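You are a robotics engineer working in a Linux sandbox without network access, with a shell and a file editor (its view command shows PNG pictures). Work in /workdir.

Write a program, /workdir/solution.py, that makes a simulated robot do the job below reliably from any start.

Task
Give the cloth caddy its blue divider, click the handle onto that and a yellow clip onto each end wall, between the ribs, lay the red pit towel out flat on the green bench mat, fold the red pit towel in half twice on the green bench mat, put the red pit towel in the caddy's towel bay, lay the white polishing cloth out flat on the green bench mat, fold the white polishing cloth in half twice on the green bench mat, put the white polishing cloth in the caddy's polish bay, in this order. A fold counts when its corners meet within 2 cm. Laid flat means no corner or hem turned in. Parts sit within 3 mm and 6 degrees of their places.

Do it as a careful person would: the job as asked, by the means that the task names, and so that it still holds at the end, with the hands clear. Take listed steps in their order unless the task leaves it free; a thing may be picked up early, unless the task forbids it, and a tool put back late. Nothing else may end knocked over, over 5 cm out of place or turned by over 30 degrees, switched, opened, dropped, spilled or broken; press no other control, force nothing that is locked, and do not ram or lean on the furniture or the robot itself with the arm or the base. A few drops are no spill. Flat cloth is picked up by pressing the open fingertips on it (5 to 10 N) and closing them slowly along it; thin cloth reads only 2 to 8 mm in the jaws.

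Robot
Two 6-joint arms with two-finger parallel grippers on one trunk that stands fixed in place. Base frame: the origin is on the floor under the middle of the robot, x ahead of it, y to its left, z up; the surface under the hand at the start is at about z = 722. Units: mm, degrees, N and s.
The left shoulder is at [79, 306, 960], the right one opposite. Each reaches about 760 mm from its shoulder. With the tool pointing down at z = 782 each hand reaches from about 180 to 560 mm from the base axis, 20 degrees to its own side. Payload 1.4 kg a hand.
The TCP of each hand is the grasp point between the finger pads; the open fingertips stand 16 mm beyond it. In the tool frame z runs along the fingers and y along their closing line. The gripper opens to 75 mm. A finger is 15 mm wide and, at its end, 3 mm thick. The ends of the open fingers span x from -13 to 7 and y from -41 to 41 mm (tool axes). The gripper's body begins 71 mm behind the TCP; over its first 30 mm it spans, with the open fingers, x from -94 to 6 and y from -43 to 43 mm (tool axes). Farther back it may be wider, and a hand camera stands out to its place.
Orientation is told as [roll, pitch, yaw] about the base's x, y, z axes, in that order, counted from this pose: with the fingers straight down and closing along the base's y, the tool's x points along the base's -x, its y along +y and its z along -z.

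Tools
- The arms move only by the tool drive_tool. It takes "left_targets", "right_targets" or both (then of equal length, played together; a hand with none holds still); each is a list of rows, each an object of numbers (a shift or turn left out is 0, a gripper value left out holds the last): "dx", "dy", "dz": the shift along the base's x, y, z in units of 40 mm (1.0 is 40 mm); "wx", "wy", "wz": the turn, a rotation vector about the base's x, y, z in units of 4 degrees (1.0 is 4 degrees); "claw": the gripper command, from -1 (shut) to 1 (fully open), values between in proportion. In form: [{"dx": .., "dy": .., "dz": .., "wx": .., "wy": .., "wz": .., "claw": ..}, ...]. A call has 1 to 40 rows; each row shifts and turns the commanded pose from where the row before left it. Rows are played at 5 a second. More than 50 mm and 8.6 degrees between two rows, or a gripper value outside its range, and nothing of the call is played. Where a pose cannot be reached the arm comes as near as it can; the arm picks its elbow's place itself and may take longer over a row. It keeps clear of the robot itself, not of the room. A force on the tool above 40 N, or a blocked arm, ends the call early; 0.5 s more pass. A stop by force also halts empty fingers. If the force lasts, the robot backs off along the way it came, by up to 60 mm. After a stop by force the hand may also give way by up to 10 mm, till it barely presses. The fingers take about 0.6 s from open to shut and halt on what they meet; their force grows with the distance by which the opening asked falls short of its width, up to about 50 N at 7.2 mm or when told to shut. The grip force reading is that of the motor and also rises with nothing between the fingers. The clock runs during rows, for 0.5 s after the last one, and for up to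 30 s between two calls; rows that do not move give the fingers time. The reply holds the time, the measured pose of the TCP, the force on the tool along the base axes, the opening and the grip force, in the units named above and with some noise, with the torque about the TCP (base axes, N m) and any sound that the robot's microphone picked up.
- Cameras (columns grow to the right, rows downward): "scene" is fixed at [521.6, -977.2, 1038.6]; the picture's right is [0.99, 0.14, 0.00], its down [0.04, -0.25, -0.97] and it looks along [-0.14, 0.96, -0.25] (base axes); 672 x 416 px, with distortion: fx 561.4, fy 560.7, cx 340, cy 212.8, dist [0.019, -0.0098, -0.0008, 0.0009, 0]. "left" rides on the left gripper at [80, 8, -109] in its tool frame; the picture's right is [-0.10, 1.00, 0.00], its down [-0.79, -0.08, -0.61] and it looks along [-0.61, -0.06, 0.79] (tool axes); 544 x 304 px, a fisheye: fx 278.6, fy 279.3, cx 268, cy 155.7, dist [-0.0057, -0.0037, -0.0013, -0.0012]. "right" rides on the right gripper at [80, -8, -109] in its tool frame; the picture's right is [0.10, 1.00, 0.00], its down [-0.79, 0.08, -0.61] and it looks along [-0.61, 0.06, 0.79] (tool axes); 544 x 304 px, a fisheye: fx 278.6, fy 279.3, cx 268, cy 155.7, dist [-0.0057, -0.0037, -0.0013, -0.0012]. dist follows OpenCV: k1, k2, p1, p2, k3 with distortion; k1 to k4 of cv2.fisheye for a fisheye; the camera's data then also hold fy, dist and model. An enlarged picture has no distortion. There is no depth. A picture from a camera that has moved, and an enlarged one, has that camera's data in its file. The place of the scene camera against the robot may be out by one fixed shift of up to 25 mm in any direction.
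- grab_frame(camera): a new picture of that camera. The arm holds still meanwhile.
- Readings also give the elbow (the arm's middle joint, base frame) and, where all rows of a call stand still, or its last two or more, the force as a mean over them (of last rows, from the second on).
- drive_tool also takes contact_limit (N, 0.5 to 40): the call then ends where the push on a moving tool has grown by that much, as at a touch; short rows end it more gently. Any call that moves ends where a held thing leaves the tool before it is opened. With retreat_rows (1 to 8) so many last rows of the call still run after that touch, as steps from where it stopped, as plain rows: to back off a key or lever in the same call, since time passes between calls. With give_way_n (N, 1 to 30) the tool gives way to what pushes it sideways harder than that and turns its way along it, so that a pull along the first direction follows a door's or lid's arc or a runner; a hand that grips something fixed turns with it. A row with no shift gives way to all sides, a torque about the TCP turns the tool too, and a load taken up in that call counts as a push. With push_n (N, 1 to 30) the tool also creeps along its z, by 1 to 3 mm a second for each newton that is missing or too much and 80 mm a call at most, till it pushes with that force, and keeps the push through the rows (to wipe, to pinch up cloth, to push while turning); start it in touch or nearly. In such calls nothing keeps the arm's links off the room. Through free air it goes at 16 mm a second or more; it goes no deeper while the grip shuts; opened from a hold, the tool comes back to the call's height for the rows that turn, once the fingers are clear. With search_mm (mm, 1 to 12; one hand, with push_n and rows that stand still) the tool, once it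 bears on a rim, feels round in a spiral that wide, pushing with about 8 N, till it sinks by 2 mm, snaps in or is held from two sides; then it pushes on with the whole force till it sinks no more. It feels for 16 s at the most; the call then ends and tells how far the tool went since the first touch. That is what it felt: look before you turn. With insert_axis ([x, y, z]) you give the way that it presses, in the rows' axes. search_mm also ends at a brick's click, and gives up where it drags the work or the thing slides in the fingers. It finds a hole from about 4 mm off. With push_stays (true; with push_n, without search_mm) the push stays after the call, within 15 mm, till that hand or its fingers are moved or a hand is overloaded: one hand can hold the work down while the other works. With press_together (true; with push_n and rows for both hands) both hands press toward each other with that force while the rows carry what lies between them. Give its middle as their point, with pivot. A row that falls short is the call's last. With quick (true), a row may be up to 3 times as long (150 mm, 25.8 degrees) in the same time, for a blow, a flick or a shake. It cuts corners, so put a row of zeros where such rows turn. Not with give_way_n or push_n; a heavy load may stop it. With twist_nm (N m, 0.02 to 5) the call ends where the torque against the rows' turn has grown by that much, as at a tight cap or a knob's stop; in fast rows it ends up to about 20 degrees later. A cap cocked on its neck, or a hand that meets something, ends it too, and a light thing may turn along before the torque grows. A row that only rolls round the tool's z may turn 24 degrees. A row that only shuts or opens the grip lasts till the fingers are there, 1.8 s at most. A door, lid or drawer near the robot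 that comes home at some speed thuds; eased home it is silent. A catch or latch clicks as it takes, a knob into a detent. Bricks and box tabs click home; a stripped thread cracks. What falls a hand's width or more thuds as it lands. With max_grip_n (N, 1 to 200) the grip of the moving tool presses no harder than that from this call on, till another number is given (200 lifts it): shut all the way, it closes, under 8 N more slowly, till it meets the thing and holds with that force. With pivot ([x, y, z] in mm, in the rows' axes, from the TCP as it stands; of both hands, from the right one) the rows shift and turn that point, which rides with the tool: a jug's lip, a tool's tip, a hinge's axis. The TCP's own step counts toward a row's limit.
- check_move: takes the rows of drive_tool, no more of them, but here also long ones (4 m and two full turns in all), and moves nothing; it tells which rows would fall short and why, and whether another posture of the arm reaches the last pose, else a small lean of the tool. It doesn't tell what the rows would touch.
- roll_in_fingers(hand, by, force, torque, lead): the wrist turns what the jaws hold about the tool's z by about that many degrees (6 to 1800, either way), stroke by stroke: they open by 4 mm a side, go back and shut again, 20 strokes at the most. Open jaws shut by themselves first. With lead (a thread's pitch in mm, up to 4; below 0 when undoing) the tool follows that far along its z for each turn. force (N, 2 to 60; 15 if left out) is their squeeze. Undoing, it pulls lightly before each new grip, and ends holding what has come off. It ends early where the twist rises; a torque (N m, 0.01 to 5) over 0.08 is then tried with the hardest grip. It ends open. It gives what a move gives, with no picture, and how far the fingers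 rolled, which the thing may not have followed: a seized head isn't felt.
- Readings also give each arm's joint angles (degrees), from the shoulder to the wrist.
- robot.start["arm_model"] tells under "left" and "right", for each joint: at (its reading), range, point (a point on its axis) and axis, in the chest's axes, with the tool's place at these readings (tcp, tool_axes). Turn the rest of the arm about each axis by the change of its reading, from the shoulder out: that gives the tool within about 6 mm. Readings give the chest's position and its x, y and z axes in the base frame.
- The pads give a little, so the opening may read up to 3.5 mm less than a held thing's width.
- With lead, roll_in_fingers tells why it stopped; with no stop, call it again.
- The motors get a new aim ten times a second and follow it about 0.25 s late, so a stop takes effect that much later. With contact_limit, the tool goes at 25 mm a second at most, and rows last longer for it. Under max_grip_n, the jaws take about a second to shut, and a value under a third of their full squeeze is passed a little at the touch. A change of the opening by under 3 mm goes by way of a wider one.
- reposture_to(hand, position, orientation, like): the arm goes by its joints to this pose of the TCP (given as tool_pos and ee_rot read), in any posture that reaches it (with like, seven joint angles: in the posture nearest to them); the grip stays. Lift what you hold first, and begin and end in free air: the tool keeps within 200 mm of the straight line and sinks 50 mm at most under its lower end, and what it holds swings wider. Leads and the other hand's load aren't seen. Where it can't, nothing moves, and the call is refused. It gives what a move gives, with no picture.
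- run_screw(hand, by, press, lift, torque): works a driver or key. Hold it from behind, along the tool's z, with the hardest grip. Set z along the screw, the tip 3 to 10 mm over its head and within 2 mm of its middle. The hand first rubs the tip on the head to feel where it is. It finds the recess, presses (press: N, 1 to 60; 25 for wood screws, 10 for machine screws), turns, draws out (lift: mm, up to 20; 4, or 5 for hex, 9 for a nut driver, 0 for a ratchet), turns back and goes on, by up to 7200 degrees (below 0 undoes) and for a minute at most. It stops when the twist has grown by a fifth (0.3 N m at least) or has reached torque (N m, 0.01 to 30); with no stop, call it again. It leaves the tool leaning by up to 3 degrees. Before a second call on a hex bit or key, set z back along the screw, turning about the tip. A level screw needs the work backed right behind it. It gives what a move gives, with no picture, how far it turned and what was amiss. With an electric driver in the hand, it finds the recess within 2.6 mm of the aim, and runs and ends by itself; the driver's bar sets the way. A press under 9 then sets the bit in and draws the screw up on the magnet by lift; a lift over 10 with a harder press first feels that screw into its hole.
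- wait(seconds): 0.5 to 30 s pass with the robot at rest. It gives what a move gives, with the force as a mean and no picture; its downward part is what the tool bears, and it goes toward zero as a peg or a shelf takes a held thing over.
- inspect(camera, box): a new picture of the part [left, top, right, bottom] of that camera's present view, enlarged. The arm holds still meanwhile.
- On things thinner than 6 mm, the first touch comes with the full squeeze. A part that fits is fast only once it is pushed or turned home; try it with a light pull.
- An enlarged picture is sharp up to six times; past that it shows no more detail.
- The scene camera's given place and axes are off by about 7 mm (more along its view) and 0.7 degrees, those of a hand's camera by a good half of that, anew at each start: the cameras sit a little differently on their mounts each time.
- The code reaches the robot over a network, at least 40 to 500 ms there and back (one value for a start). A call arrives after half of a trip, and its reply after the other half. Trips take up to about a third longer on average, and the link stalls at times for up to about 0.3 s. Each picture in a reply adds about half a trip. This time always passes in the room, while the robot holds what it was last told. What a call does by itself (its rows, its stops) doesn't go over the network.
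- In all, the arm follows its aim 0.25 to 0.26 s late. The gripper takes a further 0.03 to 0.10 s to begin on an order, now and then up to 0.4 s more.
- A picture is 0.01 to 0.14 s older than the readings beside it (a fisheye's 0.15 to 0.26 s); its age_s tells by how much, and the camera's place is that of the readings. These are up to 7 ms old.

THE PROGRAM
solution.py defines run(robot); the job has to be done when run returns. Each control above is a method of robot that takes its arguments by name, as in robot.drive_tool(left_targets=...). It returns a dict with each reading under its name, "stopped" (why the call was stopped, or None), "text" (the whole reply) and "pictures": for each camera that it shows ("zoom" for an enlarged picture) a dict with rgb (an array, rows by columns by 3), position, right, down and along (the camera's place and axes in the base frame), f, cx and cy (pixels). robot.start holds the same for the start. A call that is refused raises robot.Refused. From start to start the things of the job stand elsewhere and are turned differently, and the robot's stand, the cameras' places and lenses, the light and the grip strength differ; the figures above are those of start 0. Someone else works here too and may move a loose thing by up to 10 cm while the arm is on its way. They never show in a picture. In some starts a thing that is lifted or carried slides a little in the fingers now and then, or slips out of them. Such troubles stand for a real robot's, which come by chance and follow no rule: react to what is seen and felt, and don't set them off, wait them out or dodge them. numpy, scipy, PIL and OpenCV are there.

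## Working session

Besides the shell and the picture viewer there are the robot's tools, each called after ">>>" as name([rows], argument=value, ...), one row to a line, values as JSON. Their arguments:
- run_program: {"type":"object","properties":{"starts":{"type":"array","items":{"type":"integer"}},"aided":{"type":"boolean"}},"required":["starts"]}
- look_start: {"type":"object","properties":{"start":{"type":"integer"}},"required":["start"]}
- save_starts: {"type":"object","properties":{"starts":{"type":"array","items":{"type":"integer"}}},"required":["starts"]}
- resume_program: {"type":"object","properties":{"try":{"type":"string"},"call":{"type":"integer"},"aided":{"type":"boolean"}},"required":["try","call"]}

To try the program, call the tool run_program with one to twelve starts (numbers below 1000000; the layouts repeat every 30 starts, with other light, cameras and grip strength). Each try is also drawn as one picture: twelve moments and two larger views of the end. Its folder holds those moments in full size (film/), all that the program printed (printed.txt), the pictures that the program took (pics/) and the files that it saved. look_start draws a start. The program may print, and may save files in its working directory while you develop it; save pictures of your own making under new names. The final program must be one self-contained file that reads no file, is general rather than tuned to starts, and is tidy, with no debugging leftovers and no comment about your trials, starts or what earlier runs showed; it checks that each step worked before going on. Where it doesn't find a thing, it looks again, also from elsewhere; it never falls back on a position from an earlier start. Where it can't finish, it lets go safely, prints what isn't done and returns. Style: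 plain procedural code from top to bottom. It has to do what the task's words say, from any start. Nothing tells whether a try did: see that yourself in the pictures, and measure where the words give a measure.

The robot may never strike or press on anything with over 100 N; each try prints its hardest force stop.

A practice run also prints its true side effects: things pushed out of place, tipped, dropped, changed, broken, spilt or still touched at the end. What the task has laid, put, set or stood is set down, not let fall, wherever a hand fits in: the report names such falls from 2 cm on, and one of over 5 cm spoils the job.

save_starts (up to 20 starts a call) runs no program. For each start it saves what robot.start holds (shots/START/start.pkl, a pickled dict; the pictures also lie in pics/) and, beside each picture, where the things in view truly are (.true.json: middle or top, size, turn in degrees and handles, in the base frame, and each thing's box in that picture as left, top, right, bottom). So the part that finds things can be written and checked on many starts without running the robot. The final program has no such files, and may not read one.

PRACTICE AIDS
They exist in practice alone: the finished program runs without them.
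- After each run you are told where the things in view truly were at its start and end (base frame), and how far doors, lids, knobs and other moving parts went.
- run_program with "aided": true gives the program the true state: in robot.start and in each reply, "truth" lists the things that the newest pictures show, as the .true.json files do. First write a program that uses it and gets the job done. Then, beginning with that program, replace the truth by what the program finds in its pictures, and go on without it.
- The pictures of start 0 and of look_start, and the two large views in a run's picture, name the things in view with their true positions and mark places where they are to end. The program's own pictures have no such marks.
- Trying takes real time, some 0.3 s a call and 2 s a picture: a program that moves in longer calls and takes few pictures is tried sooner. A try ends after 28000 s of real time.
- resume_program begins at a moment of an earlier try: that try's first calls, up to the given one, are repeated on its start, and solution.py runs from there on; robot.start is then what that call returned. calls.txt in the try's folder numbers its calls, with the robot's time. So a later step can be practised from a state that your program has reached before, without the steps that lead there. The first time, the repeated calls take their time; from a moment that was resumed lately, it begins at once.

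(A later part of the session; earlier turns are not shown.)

>>> run_program(starts=[120,121,122,123,124,126,127,130,131,137,144,145], aided=true)

```text
start 120: the program ran to its end; ended at 628 s after 276 calls; force stops 1, the hardest at 51 N; side effects: none; picture: runs/019_start120/film.png
truly, at the start (base frame, mm): blue divider middle [625.0, -100.0, 757.0], turned -90.0 degrees; carrying handle middle [335.0, 93.0, 736.0], turned -90.0 degrees; yellow label clip middle [412.0, 131.0, 735.0], turned -90.0 degrees; yellow label clip middle [426.0, 54.0, 735.0], turned 91.0 degrees; red pit towel middle [673.0, -449.0, 739.0], its own corners [[630.0, -424.0, 725.0], [612.0, -538.0, 728.0], [759.0, -400.0, 725.0], [642.0, -322.0, 726.0]], 40% lying open; green bench mat top [435.0, -175.0, 724.0], turned -90.0 degrees; caddy's towel bay top [549.0, 93.0, 726.0], turned -90.0 degrees; white polishing cloth middle [355.0, -444.0, 739.0], its own corners [[276.0, -385.0, 742.0], [272.0, -447.0, 736.0], [431.0, -481.0, 723.0], [404.0, -357.0, 723.0]], 25% lying open; caddy's polish bay top [371.0, 93.0, 726.0], turned -90.0 degrees; green club t-shirt middle [418.0, 356.0, 748.0], its own corners (two of the hem, then the upper outer ends) [[524.0, 305.0, 724.0], [429.0, 400.0, 724.0], [426.0, 369.0, 728.0], [461.0, 267.0, 723.0]], the middle of its top edge [352.0, 372.0, 726.0], 22% lying open; cloth caddy middle [460.0, 93.0, 744.0], turned -90.0 degrees; folded blue t-shirt middle [688.0, 364.0, 753.0], turned -89.0 degrees; folded blue t-shirt middle [685.0, 367.0, 732.0], turned -91.0 degrees
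truly, at the end (base frame, mm): blue divider middle [625.0, -100.0, 757.0], turned -90.0 degrees; carrying handle middle [335.0, 93.0, 736.0], turned -90.0 degrees; yellow label clip middle [412.0, 131.0, 735.0], turned -90.0 degrees; yellow label clip middle [426.0, 54.0, 735.0], turned 91.0 degrees; red pit towel middle [431.0, -169.0, 729.0], its own corners [[317.0, -38.0, 727.0], [520.0, -46.0, 727.0], [519.0, -294.0, 727.0], [312.0, -291.0, 746.0]], 88% lying open; green bench mat top [435.0, -175.0, 724.0], turned -90.0 degrees; caddy's towel bay top [549.0, 93.0, 726.0], turned -90.0 degrees; white polishing cloth middle [355.0, -444.0, 739.0], its own corners [[276.0, -385.0, 742.0], [272.0, -447.0, 736.0], [431.0, -481.0, 723.0], [404.0, -357.0, 723.0]], 25% lying open; caddy's polish bay top [371.0, 93.0, 726.0], turned -90.0 degrees; green club t-shirt middle [418.0, 356.0, 748.0], its own corners (two of the hem, then the upper outer ends) [[524.0, 305.0, 724.0], [429.0, 400.0, 724.0], [426.0, 369.0, 728.0], [461.0, 267.0, 723.0]], the middle of its top edge [352.0, 372.0, 726.0], 22% lying open; cloth caddy middle [460.0, 93.0, 744.0], turned -90.0 degrees

start 121: the program ran to its end; ended at 584 s after 296 calls; force stops 0; side effects: none; picture: runs/019_start121/film.png
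truly, at the start (base frame, mm): blue divider middle [575.0, -150.0, 757.0], turned -90.0 degrees; carrying handle middle [285.0, 43.0, 736.0], turned -90.0 degrees; yellow label clip middle [347.0, 64.0, 735.0], turned 147.0 degrees; yellow label clip middle [362.0, 5.0, 735.0], turned -90.0 degrees; red pit towel middle [607.0, -461.0, 740.0], its own corners [[581.0, -412.0, 726.0], [517.0, -519.0, 725.0], [729.0, -517.0, 727.0], [652.0, -339.0, 726.0]], 44% lying open; green bench mat top [385.0, -225.0, 724.0], turned -90.0 degrees; caddy's towel bay top [499.0, 43.0, 726.0], turned -90.0 degrees; white polishing cloth middle [372.0, -487.0, 737.0], its own corners [[312.0, -423.0, 723.0], [294.0, -476.0, 736.0], [440.0, -542.0, 723.0], [450.0, -437.0, 723.0]], 26% lying open; caddy's polish bay top [321.0, 43.0, 726.0], turned -90.0 degrees; green club t-shirt middle [367.0, 307.0, 748.0], its own corners (two of the hem, then the upper outer ends) [[474.0, 255.0, 724.0], [379.0, 350.0, 724.0], [376.0, 319.0, 728.0], [411.0, 218.0, 723.0]], the middle of its top edge [301.0, 322.0, 726.0], 22% lying open; folded blue t-shirt middle [638.0, 314.0, 753.0], turned -89.0 degrees; folded blue t-shirt middle [635.0, 318.0, 732.0], turned -91.0 degrees; cloth caddy middle [410.0, 43.0, 744.0], turned -90.0 degrees
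truly, at the end (base frame, mm): blue divider middle [575.0, -150.0, 757.0], turned -90.0 degrees; carrying handle middle [245.0, 43.0, 736.0], turned -90.0 degrees; yellow label clip middle [351.0, 65.0, 735.0], turned 149.0 degrees; yellow label clip middle [356.0, 1.0, 731.0], turned -96.0 degrees; red pit towel middle [607.0, -461.0, 740.0], its own corners [[581.0, -412.0, 726.0], [517.0, -519.0, 725.0], [729.0, -517.0, 727.0], [652.0, -339.0, 726.0]], 44% lying open; green bench mat top [385.0, -225.0, 724.0], turned -90.0 degrees; caddy's towel bay top [499.0, 43.0, 726.0], turned -90.0 degrees; white polishing cloth middle [343.0, 32.0, 738.0], its own corners [[384.0, -27.0, 727.0], [386.0, -25.0, 727.0], [370.0, -42.0, 739.0], [387.0, -37.0, 734.0]], 24% lying open; caddy's polish bay top [321.0, 43.0, 726.0], turned -90.0 degrees; cloth caddy middle [410.0, 43.0, 744.0], turned -90.0 degrees; green club t-shirt middle [367.0, 307.0, 748.0], its own corners (two of the hem, then the upper outer ends) [[474.0, 255.0, 724.0], [379.0, 350.0, 724.0], [376.0, 319.0, 728.0], [411.0, 218.0, 723.0]], the middle of its top edge [301.0, 322.0, 726.0], 22% lying open; folded blue t-shirt middle [638.0, 314.0, 753.0], turned -89.0 degrees

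start 122: the program ran to its end; ended at 541 s after 217 calls; force stops 0; side effects: none; picture: runs/019_start122/film.png
truly, at the start (base frame, mm): blue divider middle [625.0, -100.0, 757.0], turned -90.0 degrees; carrying handle middle [360.0, 104.0, 736.0], turned -96.0 degrees; yellow label clip middle [412.0, 131.0, 735.0], turned -90.0 degrees; yellow label clip middle [412.0, 55.0, 735.0], turned -90.0 degrees; red pit towel middle [631.0, -401.0, 735.0], its own corners [[546.0, -362.0, 725.0], [527.0, -452.0, 729.0], [731.0, -437.0, 725.0], [710.0, -268.0, 727.0]], 54% lying open; green bench mat top [435.0, -175.0, 724.0], turned -90.0 degrees; caddy's towel bay top [549.0, 93.0, 726.0], turned -90.0 degrees; white polishing cloth middle [337.0, -419.0, 741.0], its own corners [[248.0, -371.0, 738.0], [260.0, -432.0, 737.0], [400.0, -450.0, 723.0], [383.0, -341.0, 723.0]], 24% lying open; caddy's polish bay top [371.0, 93.0, 726.0], turned -90.0 degrees; green club t-shirt middle [417.0, 357.0, 748.0], its own corners (two of the hem, then the upper outer ends) [[524.0, 305.0, 724.0], [429.0, 400.0, 724.0], [426.0, 369.0, 728.0], [461.0, 268.0, 723.0]], the middle of its top edge [351.0, 372.0, 726.0], 22% lying open; folded blue t-shirt middle [688.0, 364.0, 753.0], turned -89.0 degrees; folded blue t-shirt middle [685.0, 368.0, 732.0], turned -91.0 degrees; cloth caddy middle [460.0, 93.0, 744.0], turned -90.0 degrees
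truly, at the end (base frame, mm): blue divider middle [625.0, -100.0, 757.0], turned -90.0 degrees; carrying handle middle [360.0, 104.0, 736.0], turned -96.0 degrees; yellow label clip middle [412.0, 131.0, 735.0], turned -90.0 degrees; yellow label clip middle [412.0, 55.0, 735.0], turned -90.0 degrees; red pit towel middle [534.0, 92.0, 742.0], its own corners [[611.0, 65.0, 741.0], [604.0, 64.0, 730.0], [590.0, 34.0, 733.0], [596.0, 33.0, 741.0]], 28% lying open; green bench mat top [435.0, -175.0, 724.0], turned -90.0 degrees; caddy's towel bay top [549.0, 93.0, 726.0], turned -90.0 degrees; white polishing cloth middle [337.0, -419.0, 741.0], its own corners [[248.0, -371.0, 738.0], [260.0, -432.0, 737.0], [400.0, -450.0, 723.0], [383.0, -341.0, 723.0]], 24% lying open; caddy's polish bay top [371.0, 93.0, 726.0], turned -90.0 degrees; cloth caddy middle [460.0, 93.0, 744.0], turned -90.0 degrees; green club t-shirt middle [417.0, 357.0, 748.0], its own corners (two of the hem, then the upper outer ends) [[524.0, 305.0, 724.0], [429.0, 400.0, 724.0], [426.0, 369.0, 728.0], [461.0, 268.0, 723.0]], the middle of its top edge [351.0, 372.0, 726.0], 22% lying open; folded blue t-shirt middle [688.0, 364.0, 753.0], turned -89.0 degrees; folded blue t-shirt middle [685.0, 368.0, 732.0], turned -91.0 degrees

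start 123: the program ran to its end; ended at 833 s after 403 calls; force stops 0; side effects: none; picture: runs/019_start123/film.png
truly, at the start (base frame, mm): blue divider middle [575.0, -150.0, 757.0], turned -90.0 degrees; carrying handle middle [285.0, 43.0, 736.0], turned -90.0 degrees; yellow label clip middle [362.0, 81.0, 735.0], turned -90.0 degrees; yellow label clip middle [377.0, -8.0, 735.0], turned -49.0 degrees; red pit towel middle [543.0, -477.0, 737.0], its own corners [[452.0, -440.0, 725.0], [441.0, -527.0, 730.0], [644.0, -511.0, 725.0], [623.0, -349.0, 727.0]], 52% lying open; green bench mat top [385.0, -225.0, 724.0], turned -90.0 degrees; caddy's towel bay top [499.0, 43.0, 726.0], turned -90.0 degrees; white polishing cloth middle [321.0, -480.0, 740.0], its own corners [[242.0, -424.0, 723.0], [245.0, -488.0, 739.0], [408.0, -521.0, 723.0], [393.0, -417.0, 741.0]], 27% lying open; caddy's polish bay top [321.0, 43.0, 726.0], turned -90.0 degrees; green club t-shirt middle [367.0, 307.0, 748.0], its own corners (two of the hem, then the upper outer ends) [[474.0, 255.0, 724.0], [379.0, 350.0, 724.0], [376.0, 319.0, 728.0], [411.0, 218.0, 723.0]], the middle of its top edge [301.0, 322.0, 726.0], 22% lying open; folded blue t-shirt middle [638.0, 314.0, 753.0], turned -89.0 degrees; folded blue t-shirt middle [635.0, 318.0, 732.0], turned -91.0 degrees; cloth caddy middle [410.0, 43.0, 744.0], turned -90.0 degrees
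truly, at the end (base frame, mm): blue divider middle [575.0, -150.0, 757.0], turned -90.0 degrees; carrying handle middle [285.0, 43.0, 736.0], turned -90.0 degrees; yellow label clip middle [378.0, 79.0, 731.0], turned -100.0 degrees; yellow label clip middle [388.0, 2.0, 731.0], turned -49.0 degrees; red pit towel middle [543.0, -477.0, 737.0], its own corners [[452.0, -440.0, 725.0], [441.0, -527.0, 730.0], [644.0, -511.0, 725.0], [623.0, -349.0, 727.0]], 52% lying open; green bench mat top [385.0, -225.0, 724.0], turned -90.0 degrees; caddy's towel bay top [499.0, 43.0, 726.0], turned -90.0 degrees; white polishing cloth middle [334.0, 49.0, 747.0], its own corners [[354.0, 106.0, 727.0], [350.0, 114.0, 727.0], [347.0, 99.0, 727.0], [346.0, 89.0, 727.0]], 18% lying open; caddy's polish bay top [321.0, 43.0, 726.0], turned -90.0 degrees; cloth caddy middle [410.0, 43.0, 744.0], turned -90.0 degrees; green club t-shirt middle [367.0, 307.0, 748.0], its own corners (two of the hem, then the upper outer ends) [[474.0, 255.0, 724.0], [379.0, 350.0, 724.0], [376.0, 319.0, 728.0], [411.0, 218.0, 723.0]], the middle of its top edge [301.0, 322.0, 726.0], 22% lying open; folded blue t-shirt middle [638.0, 314.0, 753.0], turned -89.0 degrees

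start 124: the program ran to its end; ended at 614 s after 288 calls; force stops 2, the hardest at 52 N; side effects: none; picture: runs/019_start124/film.png
truly, at the start (base frame, mm): blue divider middle [575.0, -150.0, 757.0], turned -90.0 degrees; carrying handle middle [285.0, 43.0, 736.0], turned -90.0 degrees; yellow label clip middle [362.0, 81.0, 735.0], turned -90.0 degrees; yellow label clip middle [362.0, 5.0, 735.0], turned -90.0 degrees; red pit towel middle [609.0, -449.0, 737.0], its own corners [[523.0, -430.0, 725.0], [525.0, -525.0, 730.0], [717.0, -459.0, 725.0], [651.0, -302.0, 726.0]], 51% lying open; green bench mat top [385.0, -225.0, 724.0], turned -90.0 degrees; caddy's towel bay top [499.0, 43.0, 726.0], turned -90.0 degrees; white polishing cloth middle [357.0, -480.0, 738.0], its own corners [[277.0, -414.0, 735.0], [270.0, -480.0, 735.0], [425.0, -526.0, 723.0], [423.0, -400.0, 723.0]], 29% lying open; caddy's polish bay top [321.0, 43.0, 726.0], turned -90.0 degrees; cloth caddy middle [410.0, 43.0, 744.0], turned -90.0 degrees; green club t-shirt middle [367.0, 307.0, 748.0], its own corners (two of the hem, then the upper outer ends) [[474.0, 255.0, 724.0], [379.0, 350.0, 724.0], [376.0, 319.0, 728.0], [411.0, 218.0, 723.0]], the middle of its top edge [301.0, 322.0, 726.0], 22% lying open
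truly, at the end (base frame, mm): blue divider middle [575.0, -150.0, 757.0], turned -90.0 degrees; carrying handle middle [285.0, 43.0, 736.0], turned -90.0 degrees; yellow label clip middle [362.0, 81.0, 735.0], turned -90.0 degrees; yellow label clip middle [362.0, 5.0, 735.0], turned -90.0 degrees; red pit towel middle [406.0, -223.0, 728.0], its own corners [[271.0, -96.0, 733.0], [312.0, -340.0, 727.0], [527.0, -356.0, 728.0], [529.0, -97.0, 727.0]], 97% lying open; green bench mat top [385.0, -225.0, 724.0], turned -90.0 degrees; caddy's towel bay top [499.0, 43.0, 726.0], turned -90.0 degrees; white polishing cloth middle [357.0, -480.0, 738.0], its own corners [[277.0, -414.0, 735.0], [270.0, -480.0, 735.0], [425.0, -526.0, 723.0], [423.0, -400.0, 723.0]], 29% lying open; caddy's polish bay top [321.0, 43.0, 726.0], turned -90.0 degrees; green club t-shirt middle [367.0, 307.0, 748.0], its own corners (two of the hem, then the upper outer ends) [[474.0, 255.0, 724.0], [379.0, 350.0, 724.0], [376.0, 319.0, 728.0], [411.0, 218.0, 723.0]], the middle of its top edge [301.0, 322.0, 726.0], 22% lying open; cloth caddy middle [410.0, 43.0, 744.0], turned -90.0 degrees; folded blue t-shirt middle [638.0, 314.0, 753.0], turned -89.0 degrees; folded blue t-shirt middle [635.0, 318.0, 732.0], turned -91.0 degrees

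start 126: the program ran to its end; ended at 642 s after 339 calls; force stops 0; side effects: none; picture: runs/019_start126/film.png
truly, at the start (base frame, mm): blue divider middle [625.0, -150.0, 757.0], turned -90.0 degrees; carrying handle middle [352.0, 33.0, 736.0], turned -176.0 degrees; yellow label clip middle [412.0, 81.0, 735.0], turned -90.0 degrees; yellow label clip middle [412.0, 5.0, 735.0], turned -90.0 degrees; red pit towel middle [655.0, -497.0, 740.0], its own corners [[598.0, -468.0, 726.0], [591.0, -585.0, 728.0], [740.0, -446.0, 725.0], [619.0, -374.0, 726.0]], 38% lying open; green bench mat top [435.0, -225.0, 724.0], turned -90.0 degrees; caddy's towel bay top [549.0, 43.0, 726.0], turned -90.0 degrees; white polishing cloth middle [399.0, -492.0, 739.0], its own corners [[295.0, -451.0, 733.0], [331.0, -494.0, 743.0], [452.0, -508.0, 724.0], [461.0, -413.0, 736.0]], 24% lying open; caddy's polish bay top [371.0, 43.0, 726.0], turned -90.0 degrees; green club t-shirt middle [417.0, 307.0, 748.0], its own corners (two of the hem, then the upper outer ends) [[524.0, 255.0, 724.0], [429.0, 350.0, 724.0], [426.0, 319.0, 728.0], [461.0, 218.0, 723.0]], the middle of its top edge [351.0, 322.0, 726.0], 22% lying open; folded blue t-shirt middle [688.0, 314.0, 753.0], turned -89.0 degrees; folded blue t-shirt middle [685.0, 318.0, 732.0], turned -91.0 degrees; cloth caddy middle [460.0, 43.0, 744.0], turned -90.0 degrees
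truly, at the end (base frame, mm): blue divider middle [625.0, -150.0, 757.0], turned -90.0 degrees; carrying handle middle [352.0, 33.0, 736.0], turned -176.0 degrees; yellow label clip middle [412.0, 81.0, 735.0], turned -90.0 degrees; yellow label clip middle [412.0, 5.0, 735.0], turned -90.0 degrees; red pit towel middle [546.0, 50.0, 743.0], its own corners [[498.0, -13.0, 745.0], [500.0, 4.0, 729.0], [486.0, 1.0, 730.0], [483.0, -11.0, 761.0]], 25% lying open; green bench mat top [435.0, -225.0, 724.0], turned -90.0 degrees; caddy's towel bay top [549.0, 43.0, 726.0], turned -90.0 degrees; white polishing cloth middle [399.0, -492.0, 739.0], its own corners [[294.0, -451.0, 733.0], [331.0, -494.0, 743.0], [452.0, -507.0, 723.0], [448.0, -408.0, 736.0]], 23% lying open; caddy's polish bay top [371.0, 43.0, 726.0], turned -90.0 degrees; cloth caddy middle [460.0, 43.0, 744.0], turned -90.0 degrees; green club t-shirt middle [417.0, 307.0, 748.0], its own corners (two of the hem, then the upper outer ends) [[524.0, 255.0, 724.0], [429.0, 350.0, 724.0], [426.0, 319.0, 728.0], [461.0, 218.0, 723.0]], the middle of its top edge [351.0, 322.0, 726.0], 22% lying open; folded blue t-shirt middle [688.0, 314.0, 753.0], turned -89.0 degrees; folded blue t-shirt middle [685.0, 318.0, 732.0], turned -91.0 degrees

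start 127: the program ran to its end; ended at 757 s after 315 calls; force stops 0; side effects: none; picture: runs/019_start127/film.png
truly, at the start (base frame, mm): blue divider middle [575.0, -100.0, 757.0], turned -90.0 degrees; carrying handle middle [288.0, 76.0, 736.0], turned -16.0 degrees; yellow label clip middle [363.0, 91.0, 735.0], turned -122.0 degrees; yellow label clip middle [368.0, 32.0, 735.0], turned -1.0 degrees; red pit towel middle [594.0, -452.0, 738.0], its own corners [[523.0, -432.0, 725.0], [518.0, -535.0, 731.0], [710.0, -531.0, 726.0], [622.0, -299.0, 726.0]], 51% lying open; green bench mat top [385.0, -175.0, 724.0], turned -90.0 degrees; caddy's towel bay top [499.0, 93.0, 726.0], turned -90.0 degrees; white polishing cloth middle [303.0, -438.0, 738.0], its own corners [[223.0, -394.0, 727.0], [225.0, -476.0, 737.0], [374.0, -443.0, 723.0], [337.0, -343.0, 723.0]], 27% lying open; caddy's polish bay top [321.0, 93.0, 726.0], turned -90.0 degrees; cloth caddy middle [410.0, 93.0, 744.0], turned -90.0 degrees; green club t-shirt middle [367.0, 357.0, 748.0], its own corners (two of the hem, then the upper outer ends) [[474.0, 305.0, 724.0], [379.0, 400.0, 724.0], [376.0, 369.0, 728.0], [411.0, 268.0, 723.0]], the middle of its top edge [301.0, 372.0, 726.0], 22% lying open
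truly, at the end (base frame, mm): blue divider middle [575.0, -100.0, 757.0], turned -90.0 degrees; carrying handle middle [288.0, 76.0, 736.0], turned -16.0 degrees; yellow label clip middle [363.0, 91.0, 735.0], turned -122.0 degrees; yellow label clip middle [368.0, 32.0, 735.0], turned -1.0 degrees; red pit towel middle [594.0, -452.0, 738.0], its own corners [[523.0, -432.0, 725.0], [518.0, -535.0, 731.0], [710.0, -531.0, 726.0], [622.0, -299.0, 726.0]], 51% lying open; green bench mat top [385.0, -175.0, 724.0], turned -90.0 degrees; caddy's towel bay top [499.0, 93.0, 726.0], turned -90.0 degrees; white polishing cloth middle [390.0, -109.0, 738.0], its own corners [[479.0, -165.0, 725.0], [428.0, -201.0, 725.0], [432.0, -84.0, 725.0], [441.0, -47.0, 733.0]], 31% lying open; caddy's polish bay top [321.0, 93.0, 726.0], turned -90.0 degrees; green club t-shirt middle [367.0, 357.0, 748.0], its own corners (two of the hem, then the upper outer ends) [[474.0, 305.0, 724.0], [379.0, 400.0, 724.0], [376.0, 369.0, 728.0], [411.0, 268.0, 723.0]], the middle of its top edge [301.0, 372.0, 726.0], 22% lying open; cloth caddy middle [410.0, 93.0, 744.0], turned -90.0 degrees; folded blue t-shirt middle [638.0, 364.0, 753.0], turned -89.0 degrees; folded blue t-shirt middle [635.0, 368.0, 732.0], turned -91.0 degrees

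start 130: the program ran to its end; ended at 667 s after 290 calls; force stops 3, the hardest at 53 N; side effects: none; picture: runs/019_start130/film.png
truly, at the start (base frame, mm): blue divider middle [625.0, -150.0, 757.0], turned -90.0 degrees; carrying handle middle [335.0, 43.0, 736.0], turned -90.0 degrees; yellow label clip middle [400.0, 38.0, 735.0], turned 175.0 degrees; yellow label clip middle [397.0, -13.0, 735.0], turned 123.0 degrees; red pit towel middle [610.0, -511.0, 739.0], its own corners [[532.0, -491.0, 725.0], [528.0, -587.0, 731.0], [708.0, -521.0, 725.0], [645.0, -365.0, 726.0]], 46% lying open; green bench mat top [435.0, -225.0, 724.0], turned -90.0 degrees; caddy's towel bay top [549.0, 43.0, 726.0], turned -90.0 degrees; white polishing cloth middle [364.0, -480.0, 740.0], its own corners [[276.0, -434.0, 737.0], [281.0, -496.0, 737.0], [442.0, -506.0, 723.0], [418.0, -391.0, 723.0]], 27% lying open; caddy's polish bay top [371.0, 43.0, 726.0], turned -90.0 degrees; green club t-shirt middle [418.0, 306.0, 748.0], its own corners (two of the hem, then the upper outer ends) [[524.0, 255.0, 724.0], [429.0, 350.0, 724.0], [426.0, 319.0, 728.0], [461.0, 217.0, 723.0]], the middle of its top edge [352.0, 322.0, 726.0], 22% lying open; folded blue t-shirt middle [688.0, 314.0, 753.0], turned -89.0 degrees; folded blue t-shirt middle [685.0, 317.0, 732.0], turned -91.0 degrees; cloth caddy middle [460.0, 43.0, 744.0], turned -90.0 degrees
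truly, at the end (base frame, mm): blue divider middle [625.0, -150.0, 757.0], turned -90.0 degrees; carrying handle middle [335.0, 43.0, 736.0], turned -90.0 degrees; yellow label clip middle [400.0, 38.0, 735.0], turned 175.0 degrees; yellow label clip middle [397.0, -13.0, 735.0], turned 123.0 degrees; red pit towel middle [407.0, -181.0, 737.0], its own corners [[481.0, -161.0, 727.0], [477.0, -183.0, 727.0], [472.0, -227.0, 727.0], [466.0, -244.0, 727.0]], 31% lying open; green bench mat top [435.0, -225.0, 724.0], turned -90.0 degrees; caddy's towel bay top [549.0, 43.0, 726.0], turned -90.0 degrees; white polishing cloth middle [364.0, -480.0, 740.0], its own corners [[276.0, -434.0, 737.0], [281.0, -496.0, 737.0], [442.0, -506.0, 723.0], [418.0, -391.0, 723.0]], 27% lying open; caddy's polish bay top [371.0, 43.0, 726.0], turned -90.0 degrees; green club t-shirt middle [418.0, 306.0, 748.0], its own corners (two of the hem, then the upper outer ends) [[524.0, 255.0, 724.0], [429.0, 350.0, 724.0], [426.0, 319.0, 728.0], [461.0, 217.0, 723.0]], the middle of its top edge [352.0, 322.0, 726.0], 22% lying open; cloth caddy middle [460.0, 43.0, 744.0], turned -90.0 degrees

start 131: the program ran to its end; ended at 614 s after 270 calls; force stops 0; side effects: none; picture: runs/019_start131/film.png
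truly, at the start (base frame, mm): blue divider middle [625.0, -150.0, 757.0], turned -90.0 degrees; carrying handle middle [365.0, 57.0, 736.0], turned -88.0 degrees; yellow label clip middle [412.0, 81.0, 735.0], turned -90.0 degrees; yellow label clip middle [412.0, 5.0, 735.0], turned -90.0 degrees; red pit towel middle [630.0, -479.0, 735.0], its own corners [[547.0, -436.0, 725.0], [519.0, -520.0, 731.0], [718.0, -506.0, 725.0], [717.0, -349.0, 725.0]], 54% lying open; green bench mat top [435.0, -225.0, 724.0], turned -90.0 degrees; caddy's towel bay top [549.0, 43.0, 726.0], turned -90.0 degrees; white polishing cloth middle [400.0, -476.0, 739.0], its own corners [[330.0, -419.0, 735.0], [319.0, -478.0, 739.0], [472.0, -505.0, 723.0], [443.0, -386.0, 725.0]], 25% lying open; caddy's polish bay top [371.0, 43.0, 726.0], turned -90.0 degrees; green club t-shirt middle [418.0, 306.0, 748.0], its own corners (two of the hem, then the upper outer ends) [[524.0, 255.0, 724.0], [429.0, 350.0, 724.0], [426.0, 319.0, 728.0], [461.0, 217.0, 723.0]], the middle of its top edge [352.0, 322.0, 726.0], 22% lying open; folded blue t-shirt middle [688.0, 314.0, 753.0], turned -89.0 degrees; folded blue t-shirt middle [685.0, 317.0, 732.0], turned -91.0 degrees; cloth caddy middle [460.0, 43.0, 744.0], turned -90.0 degrees
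truly, at the end (base frame, mm): blue divider middle [625.0, -150.0, 757.0], turned -90.0 degrees; carrying handle middle [365.0, 57.0, 736.0], turned -87.0 degrees; yellow label clip middle [412.0, 81.0, 735.0], turned -90.0 degrees; yellow label clip middle [412.0, 5.0, 735.0], turned -90.0 degrees; red pit towel middle [630.0, -479.0, 735.0], its own corners [[547.0, -436.0, 725.0], [519.0, -520.0, 731.0], [718.0, -506.0, 725.0], [717.0, -349.0, 725.0]], 54% lying open; green bench mat top [435.0, -225.0, 724.0], turned -90.0 degrees; caddy's towel bay top [549.0, 43.0, 726.0], turned -90.0 degrees; white polishing cloth middle [442.0, -197.0, 727.0], its own corners [[539.0, -83.0, 725.0], [316.0, -83.0, 725.0], [332.0, -333.0, 725.0], [509.0, -298.0, 730.0]], 85% lying open; caddy's polish bay top [371.0, 43.0, 726.0], turned -90.0 degrees; green club t-shirt middle [418.0, 306.0, 748.0], its own corners (two of the hem, then the upper outer ends) [[524.0, 255.0, 724.0], [429.0, 350.0, 724.0], [426.0, 319.0, 728.0], [461.0, 217.0, 723.0]], the middle of its top edge [352.0, 322.0, 726.0], 22% lying open; cloth caddy middle [460.0, 43.0, 744.0], turned -90.0 degrees

start 137: the program ran to its end; ended at 781 s after 328 calls; force stops 0; side effects: none; picture: runs/019_start137/film.png
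truly, at the start (base frame, mm): blue divider middle [675.0, -100.0, 757.0], turned -90.0 degrees; carrying handle middle [385.0, 93.0, 736.0], turned -90.0 degrees; yellow label clip middle [444.0, 110.0, 735.0], turned 76.0 degrees; yellow label clip middle [444.0, 49.0, 735.0], turned -61.0 degrees; red pit towel middle [667.0, -418.0, 738.0], its own corners [[597.0, -383.0, 725.0], [585.0, -501.0, 727.0], [770.0, -434.0, 725.0], [707.0, -272.0, 727.0]], 47% lying open; green bench mat top [485.0, -175.0, 724.0], turned -90.0 degrees; caddy's towel bay top [599.0, 93.0, 726.0], turned -90.0 degrees; white polishing cloth middle [445.0, -463.0, 740.0], its own corners [[356.0, -418.0, 741.0], [363.0, -482.0, 737.0], [518.0, -490.0, 723.0], [494.0, -371.0, 723.0]], 26% lying open; caddy's polish bay top [421.0, 93.0, 726.0], turned -90.0 degrees; green club t-shirt middle [468.0, 356.0, 748.0], its own corners (two of the hem, then the upper outer ends) [[574.0, 305.0, 724.0], [479.0, 400.0, 724.0], [476.0, 369.0, 728.0], [511.0, 267.0, 723.0]], the middle of its top edge [402.0, 372.0, 726.0], 22% lying open; folded blue t-shirt middle [738.0, 364.0, 753.0], turned -89.0 degrees; folded blue t-shirt middle [735.0, 367.0, 732.0], turned -91.0 degrees; cloth caddy middle [510.0, 93.0, 744.0], turned -90.0 degrees
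truly, at the end (base frame, mm): blue divider middle [675.0, -100.0, 757.0], turned -90.0 degrees; carrying handle middle [385.0, 93.0, 736.0], turned -90.0 degrees; yellow label clip middle [444.0, 110.0, 735.0], turned 76.0 degrees; yellow label clip middle [442.0, 47.0, 735.0], turned -61.0 degrees; red pit towel middle [667.0, -418.0, 738.0], its own corners [[597.0, -383.0, 725.0], [585.0, -501.0, 727.0], [770.0, -434.0, 725.0], [707.0, -272.0, 727.0]], 47% lying open; green bench mat top [485.0, -175.0, 724.0], turned -90.0 degrees; caddy's towel bay top [599.0, 93.0, 726.0], turned -90.0 degrees; white polishing cloth middle [450.0, -131.0, 734.0], its own corners [[520.0, -170.0, 725.0], [495.0, -200.0, 725.0], [538.0, -122.0, 727.0], [537.0, -129.0, 725.0]], 28% lying open; caddy's polish bay top [421.0, 93.0, 726.0], turned -90.0 degrees; cloth caddy middle [510.0, 93.0, 744.0], turned -90.0 degrees; green club t-shirt middle [468.0, 356.0, 748.0], its own corners (two of the hem, then the upper outer ends) [[574.0, 305.0, 724.0], [479.0, 400.0, 724.0], [476.0, 369.0, 728.0], [511.0, 267.0, 723.0]], the middle of its top edge [402.0, 372.0, 726.0], 22% lying open

start 144: the program ran to its end; ended at 553 s after 249 calls; force stops 1, the hardest at 47 N; side effects: none; picture: runs/019_start144/film.png
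truly, at the start (base frame, mm): blue divider middle [675.0, -100.0, 757.0], turned -90.0 degrees; carrying handle middle [385.0, 93.0, 736.0], turned -90.0 degrees; yellow label clip middle [462.0, 131.0, 735.0], turned -90.0 degrees; yellow label clip middle [467.0, 35.0, 735.0], turned -94.0 degrees; red pit towel middle [667.0, -427.0, 736.0], its own corners [[593.0, -379.0, 725.0], [561.0, -463.0, 725.0], [775.0, -454.0, 725.0], [749.0, -298.0, 727.0]], 51% lying open; green bench mat top [485.0, -175.0, 724.0], turned -90.0 degrees; caddy's towel bay top [599.0, 93.0, 726.0], turned -90.0 degrees; white polishing cloth middle [436.0, -417.0, 739.0], its own corners [[342.0, -370.0, 736.0], [352.0, -425.0, 737.0], [510.0, -450.0, 723.0], [478.0, -325.0, 726.0]], 27% lying open; caddy's polish bay top [421.0, 93.0, 726.0], turned -90.0 degrees; green club t-shirt middle [468.0, 356.0, 748.0], its own corners (two of the hem, then the upper outer ends) [[574.0, 305.0, 724.0], [479.0, 400.0, 724.0], [476.0, 369.0, 728.0], [511.0, 267.0, 723.0]], the middle of its top edge [402.0, 372.0, 726.0], 22% lying open; folded blue t-shirt middle [738.0, 364.0, 753.0], turned -89.0 degrees; folded blue t-shirt middle [735.0, 367.0, 732.0], turned -91.0 degrees; cloth caddy middle [510.0, 93.0, 744.0], turned -90.0 degrees
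truly, at the end (base frame, mm): blue divider middle [675.0, -100.0, 757.0], turned -90.0 degrees; carrying handle middle [385.0, 93.0, 736.0], turned -90.0 degrees; yellow label clip middle [462.0, 131.0, 735.0], turned -90.0 degrees; yellow label clip middle [467.0, 35.0, 735.0], turned -94.0 degrees; red pit towel middle [590.0, 112.0, 744.0], its own corners [[538.0, 66.0, 729.0], [540.0, 79.0, 728.0], [533.0, 79.0, 734.0], [553.0, 53.0, 738.0]], 25% lying open; green bench mat top [485.0, -175.0, 724.0], turned -90.0 degrees; caddy's towel bay top [599.0, 93.0, 726.0], turned -90.0 degrees; white polishing cloth middle [436.0, -417.0, 739.0], its own corners [[342.0, -370.0, 736.0], [352.0, -425.0, 737.0], [510.0, -450.0, 723.0], [478.0, -325.0, 726.0]], 27% lying open; caddy's polish bay top [421.0, 93.0, 726.0], turned -90.0 degrees; cloth caddy middle [510.0, 93.0, 744.0], turned -90.0 degrees; green club t-shirt middle [468.0, 356.0, 748.0], its own corners (two of the hem, then the upper outer ends) [[574.0, 305.0, 724.0], [479.0, 400.0, 724.0], [476.0, 369.0, 728.0], [511.0, 267.0, 723.0]], the middle of its top edge [402.0, 372.0, 726.0], 22% lying open; folded blue t-shirt middle [738.0, 364.0, 753.0], turned -89.0 degrees; folded blue t-shirt middle [735.0, 367.0, 732.0], turned -91.0 degrees

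start 145: the program ran to its end; ended at 634 s after 230 calls; force stops 0; side effects: none; picture: runs/019_start145/film.png
truly, at the start (base frame, mm): blue divider middle [625.0, -200.0, 757.0], turned -90.0 degrees; carrying handle middle [346.0, -19.0, 736.0], turned -2.0 degrees; yellow label clip middle [412.0, 31.0, 735.0], turned -90.0 degrees; yellow label clip middle [412.0, -45.0, 735.0], turned -90.0 degrees; red pit towel middle [623.0, -510.0, 738.0], its own corners [[530.0, -505.0, 725.0], [543.0, -595.0, 731.0], [728.0, -508.0, 726.0], [676.0, -386.0, 726.0]], 47% lying open; green bench mat top [435.0, -275.0, 724.0], turned -90.0 degrees; caddy's towel bay top [549.0, -7.0, 726.0], turned -90.0 degrees; white polishing cloth middle [359.0, -521.0, 739.0], its own corners [[279.0, -474.0, 723.0], [274.0, -536.0, 733.0], [444.0, -551.0, 723.0], [451.0, -475.0, 735.0]], 25% lying open; caddy's polish bay top [371.0, -7.0, 726.0], turned -90.0 degrees; green club t-shirt middle [417.0, 257.0, 748.0], its own corners (two of the hem, then the upper outer ends) [[524.0, 205.0, 724.0], [429.0, 300.0, 724.0], [426.0, 269.0, 728.0], [461.0, 168.0, 723.0]], the middle of its top edge [351.0, 272.0, 726.0], 22% lying open; folded blue t-shirt middle [688.0, 264.0, 753.0], turned -89.0 degrees; folded blue t-shirt middle [685.0, 268.0, 732.0], turned -91.0 degrees; cloth caddy middle [460.0, -7.0, 744.0], turned -90.0 degrees
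truly, at the end (base frame, mm): blue divider middle [625.0, -200.0, 757.0], turned -90.0 degrees; carrying handle middle [347.0, -21.0, 736.0], turned -3.0 degrees; yellow label clip middle [412.0, 31.0, 735.0], turned -90.0 degrees; yellow label clip middle [412.0, -45.0, 735.0], turned -90.0 degrees; red pit towel middle [623.0, -510.0, 738.0], its own corners [[530.0, -505.0, 725.0], [543.0, -595.0, 731.0], [728.0, -508.0, 726.0], [676.0, -386.0, 726.0]], 47% lying open; green bench mat top [435.0, -275.0, 724.0], turned -90.0 degrees; caddy's towel bay top [549.0, -7.0, 726.0], turned -90.0 degrees; white polishing cloth middle [428.0, -265.0, 727.0], its own corners [[303.0, -141.0, 725.0], [313.0, -394.0, 725.0], [538.0, -392.0, 725.0], [533.0, -140.0, 732.0]], 91% lying open; caddy's polish bay top [371.0, -7.0, 726.0], turned -90.0 degrees; green club t-shirt middle [417.0, 257.0, 748.0], its own corners (two of the hem, then the upper outer ends) [[524.0, 205.0, 724.0], [429.0, 300.0, 724.0], [426.0, 269.0, 728.0], [461.0, 168.0, 723.0]], the middle of its top edge [351.0, 272.0, 726.0], 22% lying open; cloth caddy middle [460.0, -7.0, 744.0], turned -90.0 degrees
```

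```bash
cd /workdir; ls; ls src; wc -l src/*; cat cs.sh; cat cl.sh
```

```text
E.pkl
build.sh
cal0.py
cl.sh
coll.pkl
cs.sh
ed.py
lib.py
ls
mk.sh
mock.py
mont.py
obs.pkl
obs2.pkl
obs3.pkl
p1.py
p15.py
p19.py
p2.py
p20.py
p3.py
p4.py
p5.py
p6.py
pics
pinches.pkl
runs
sc.py
sc2.py
shots
show.py
solution.py
src
src_008
src_009
src_011
src_012
src_015
src_018
start0
sysid.pkl
t1.py
t10.py
t11.py
t12.py
t13.py
t14.py
t15.py
t16.py
t17.py
t18.py
t19.py
t2.py
t20.py
t21.py
t22.py
t23.py
t24.py
t25.py
t26.py
t27.py
t28.py
t29.py
t3.py
t30.py
t31.py
t32.py
t33.py
t34.py
t35.py
t36.py
t37.py
t38.py
t39.py
t4.py
t40.py
t41.py
t42.py
t43.py
t44.py
t45.py
t46.py
t47.py
t48.py
t5.py
t50.py
t51.py
t52.py
t53.py
t54.py
t55.py
t56.py
t57.py
t58.py
t59.py
t6.py
t60.py
t7.py
t8.py
t9.py
tips.pkl
v
a_motion.py
b_vision.py
c_parts.py
d_cloth.py
dbg.py
e10.py
e11.py
e12.py
e2.py
e3.py
e4.py
e5.py
e6.py
e7.py
e8.py
e9.py
p0_base.py
y_begin.py
   471 src/a_motion.py
   410 src/b_vision.py
   461 src/c_parts.py
   931 src/d_cloth.py
   113 src/dbg.py
    52 src/e10.py
    62 src/e11.py
    65 src/e12.py
    92 src/e2.py
    30 src/e3.py
     6 src/e4.py
    27 src/e5.py
    25 src/e6.py
    55 src/e7.py
    63 src/e8.py
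    18 src/e9.py
    98 src/p0_base.py
    12 src/y_begin.py
  2991 total
#!/bin/bash
# very compact cloth log: ./cs.sh batch starts...
b=$1; shift
for s in $@; do echo "== $s"; grep -E "=====|  true|--- op|spread|tidy|FLAT|would not|EXC|stow|over bay|Error" runs/${b}_start$s/log.txt | grep -v TEXT | sed -E 's/own \[\[.*\]\] d/d/; s/; the commanded pose.*//; s/ +/ /g; s/true open//; s/\.0 / /g; s/, /,/g; s/--- op [0-9]+ [0-9.]+/op/; s/^[0-9]+ (op|spread|tidy|FLAT|stow)/\1/' | cut -c1-90 | awk '/^[0-9]/{printf "\n%s", $0; next} {printf " | %s", $0}'; echo; done
#!/bin/bash
# compact cloth log
grep -v "locate\|fingertips\| lifted \|hardest press" runs/$1/log.txt | sed -e 's/ hand out of reach, approached as far as the arm can: row [0-9]* (/ OOR /g; s/the arm would meet the //g; s/lay_flat>//; s/, /,/g' | cut -c1-${2:-150}
```

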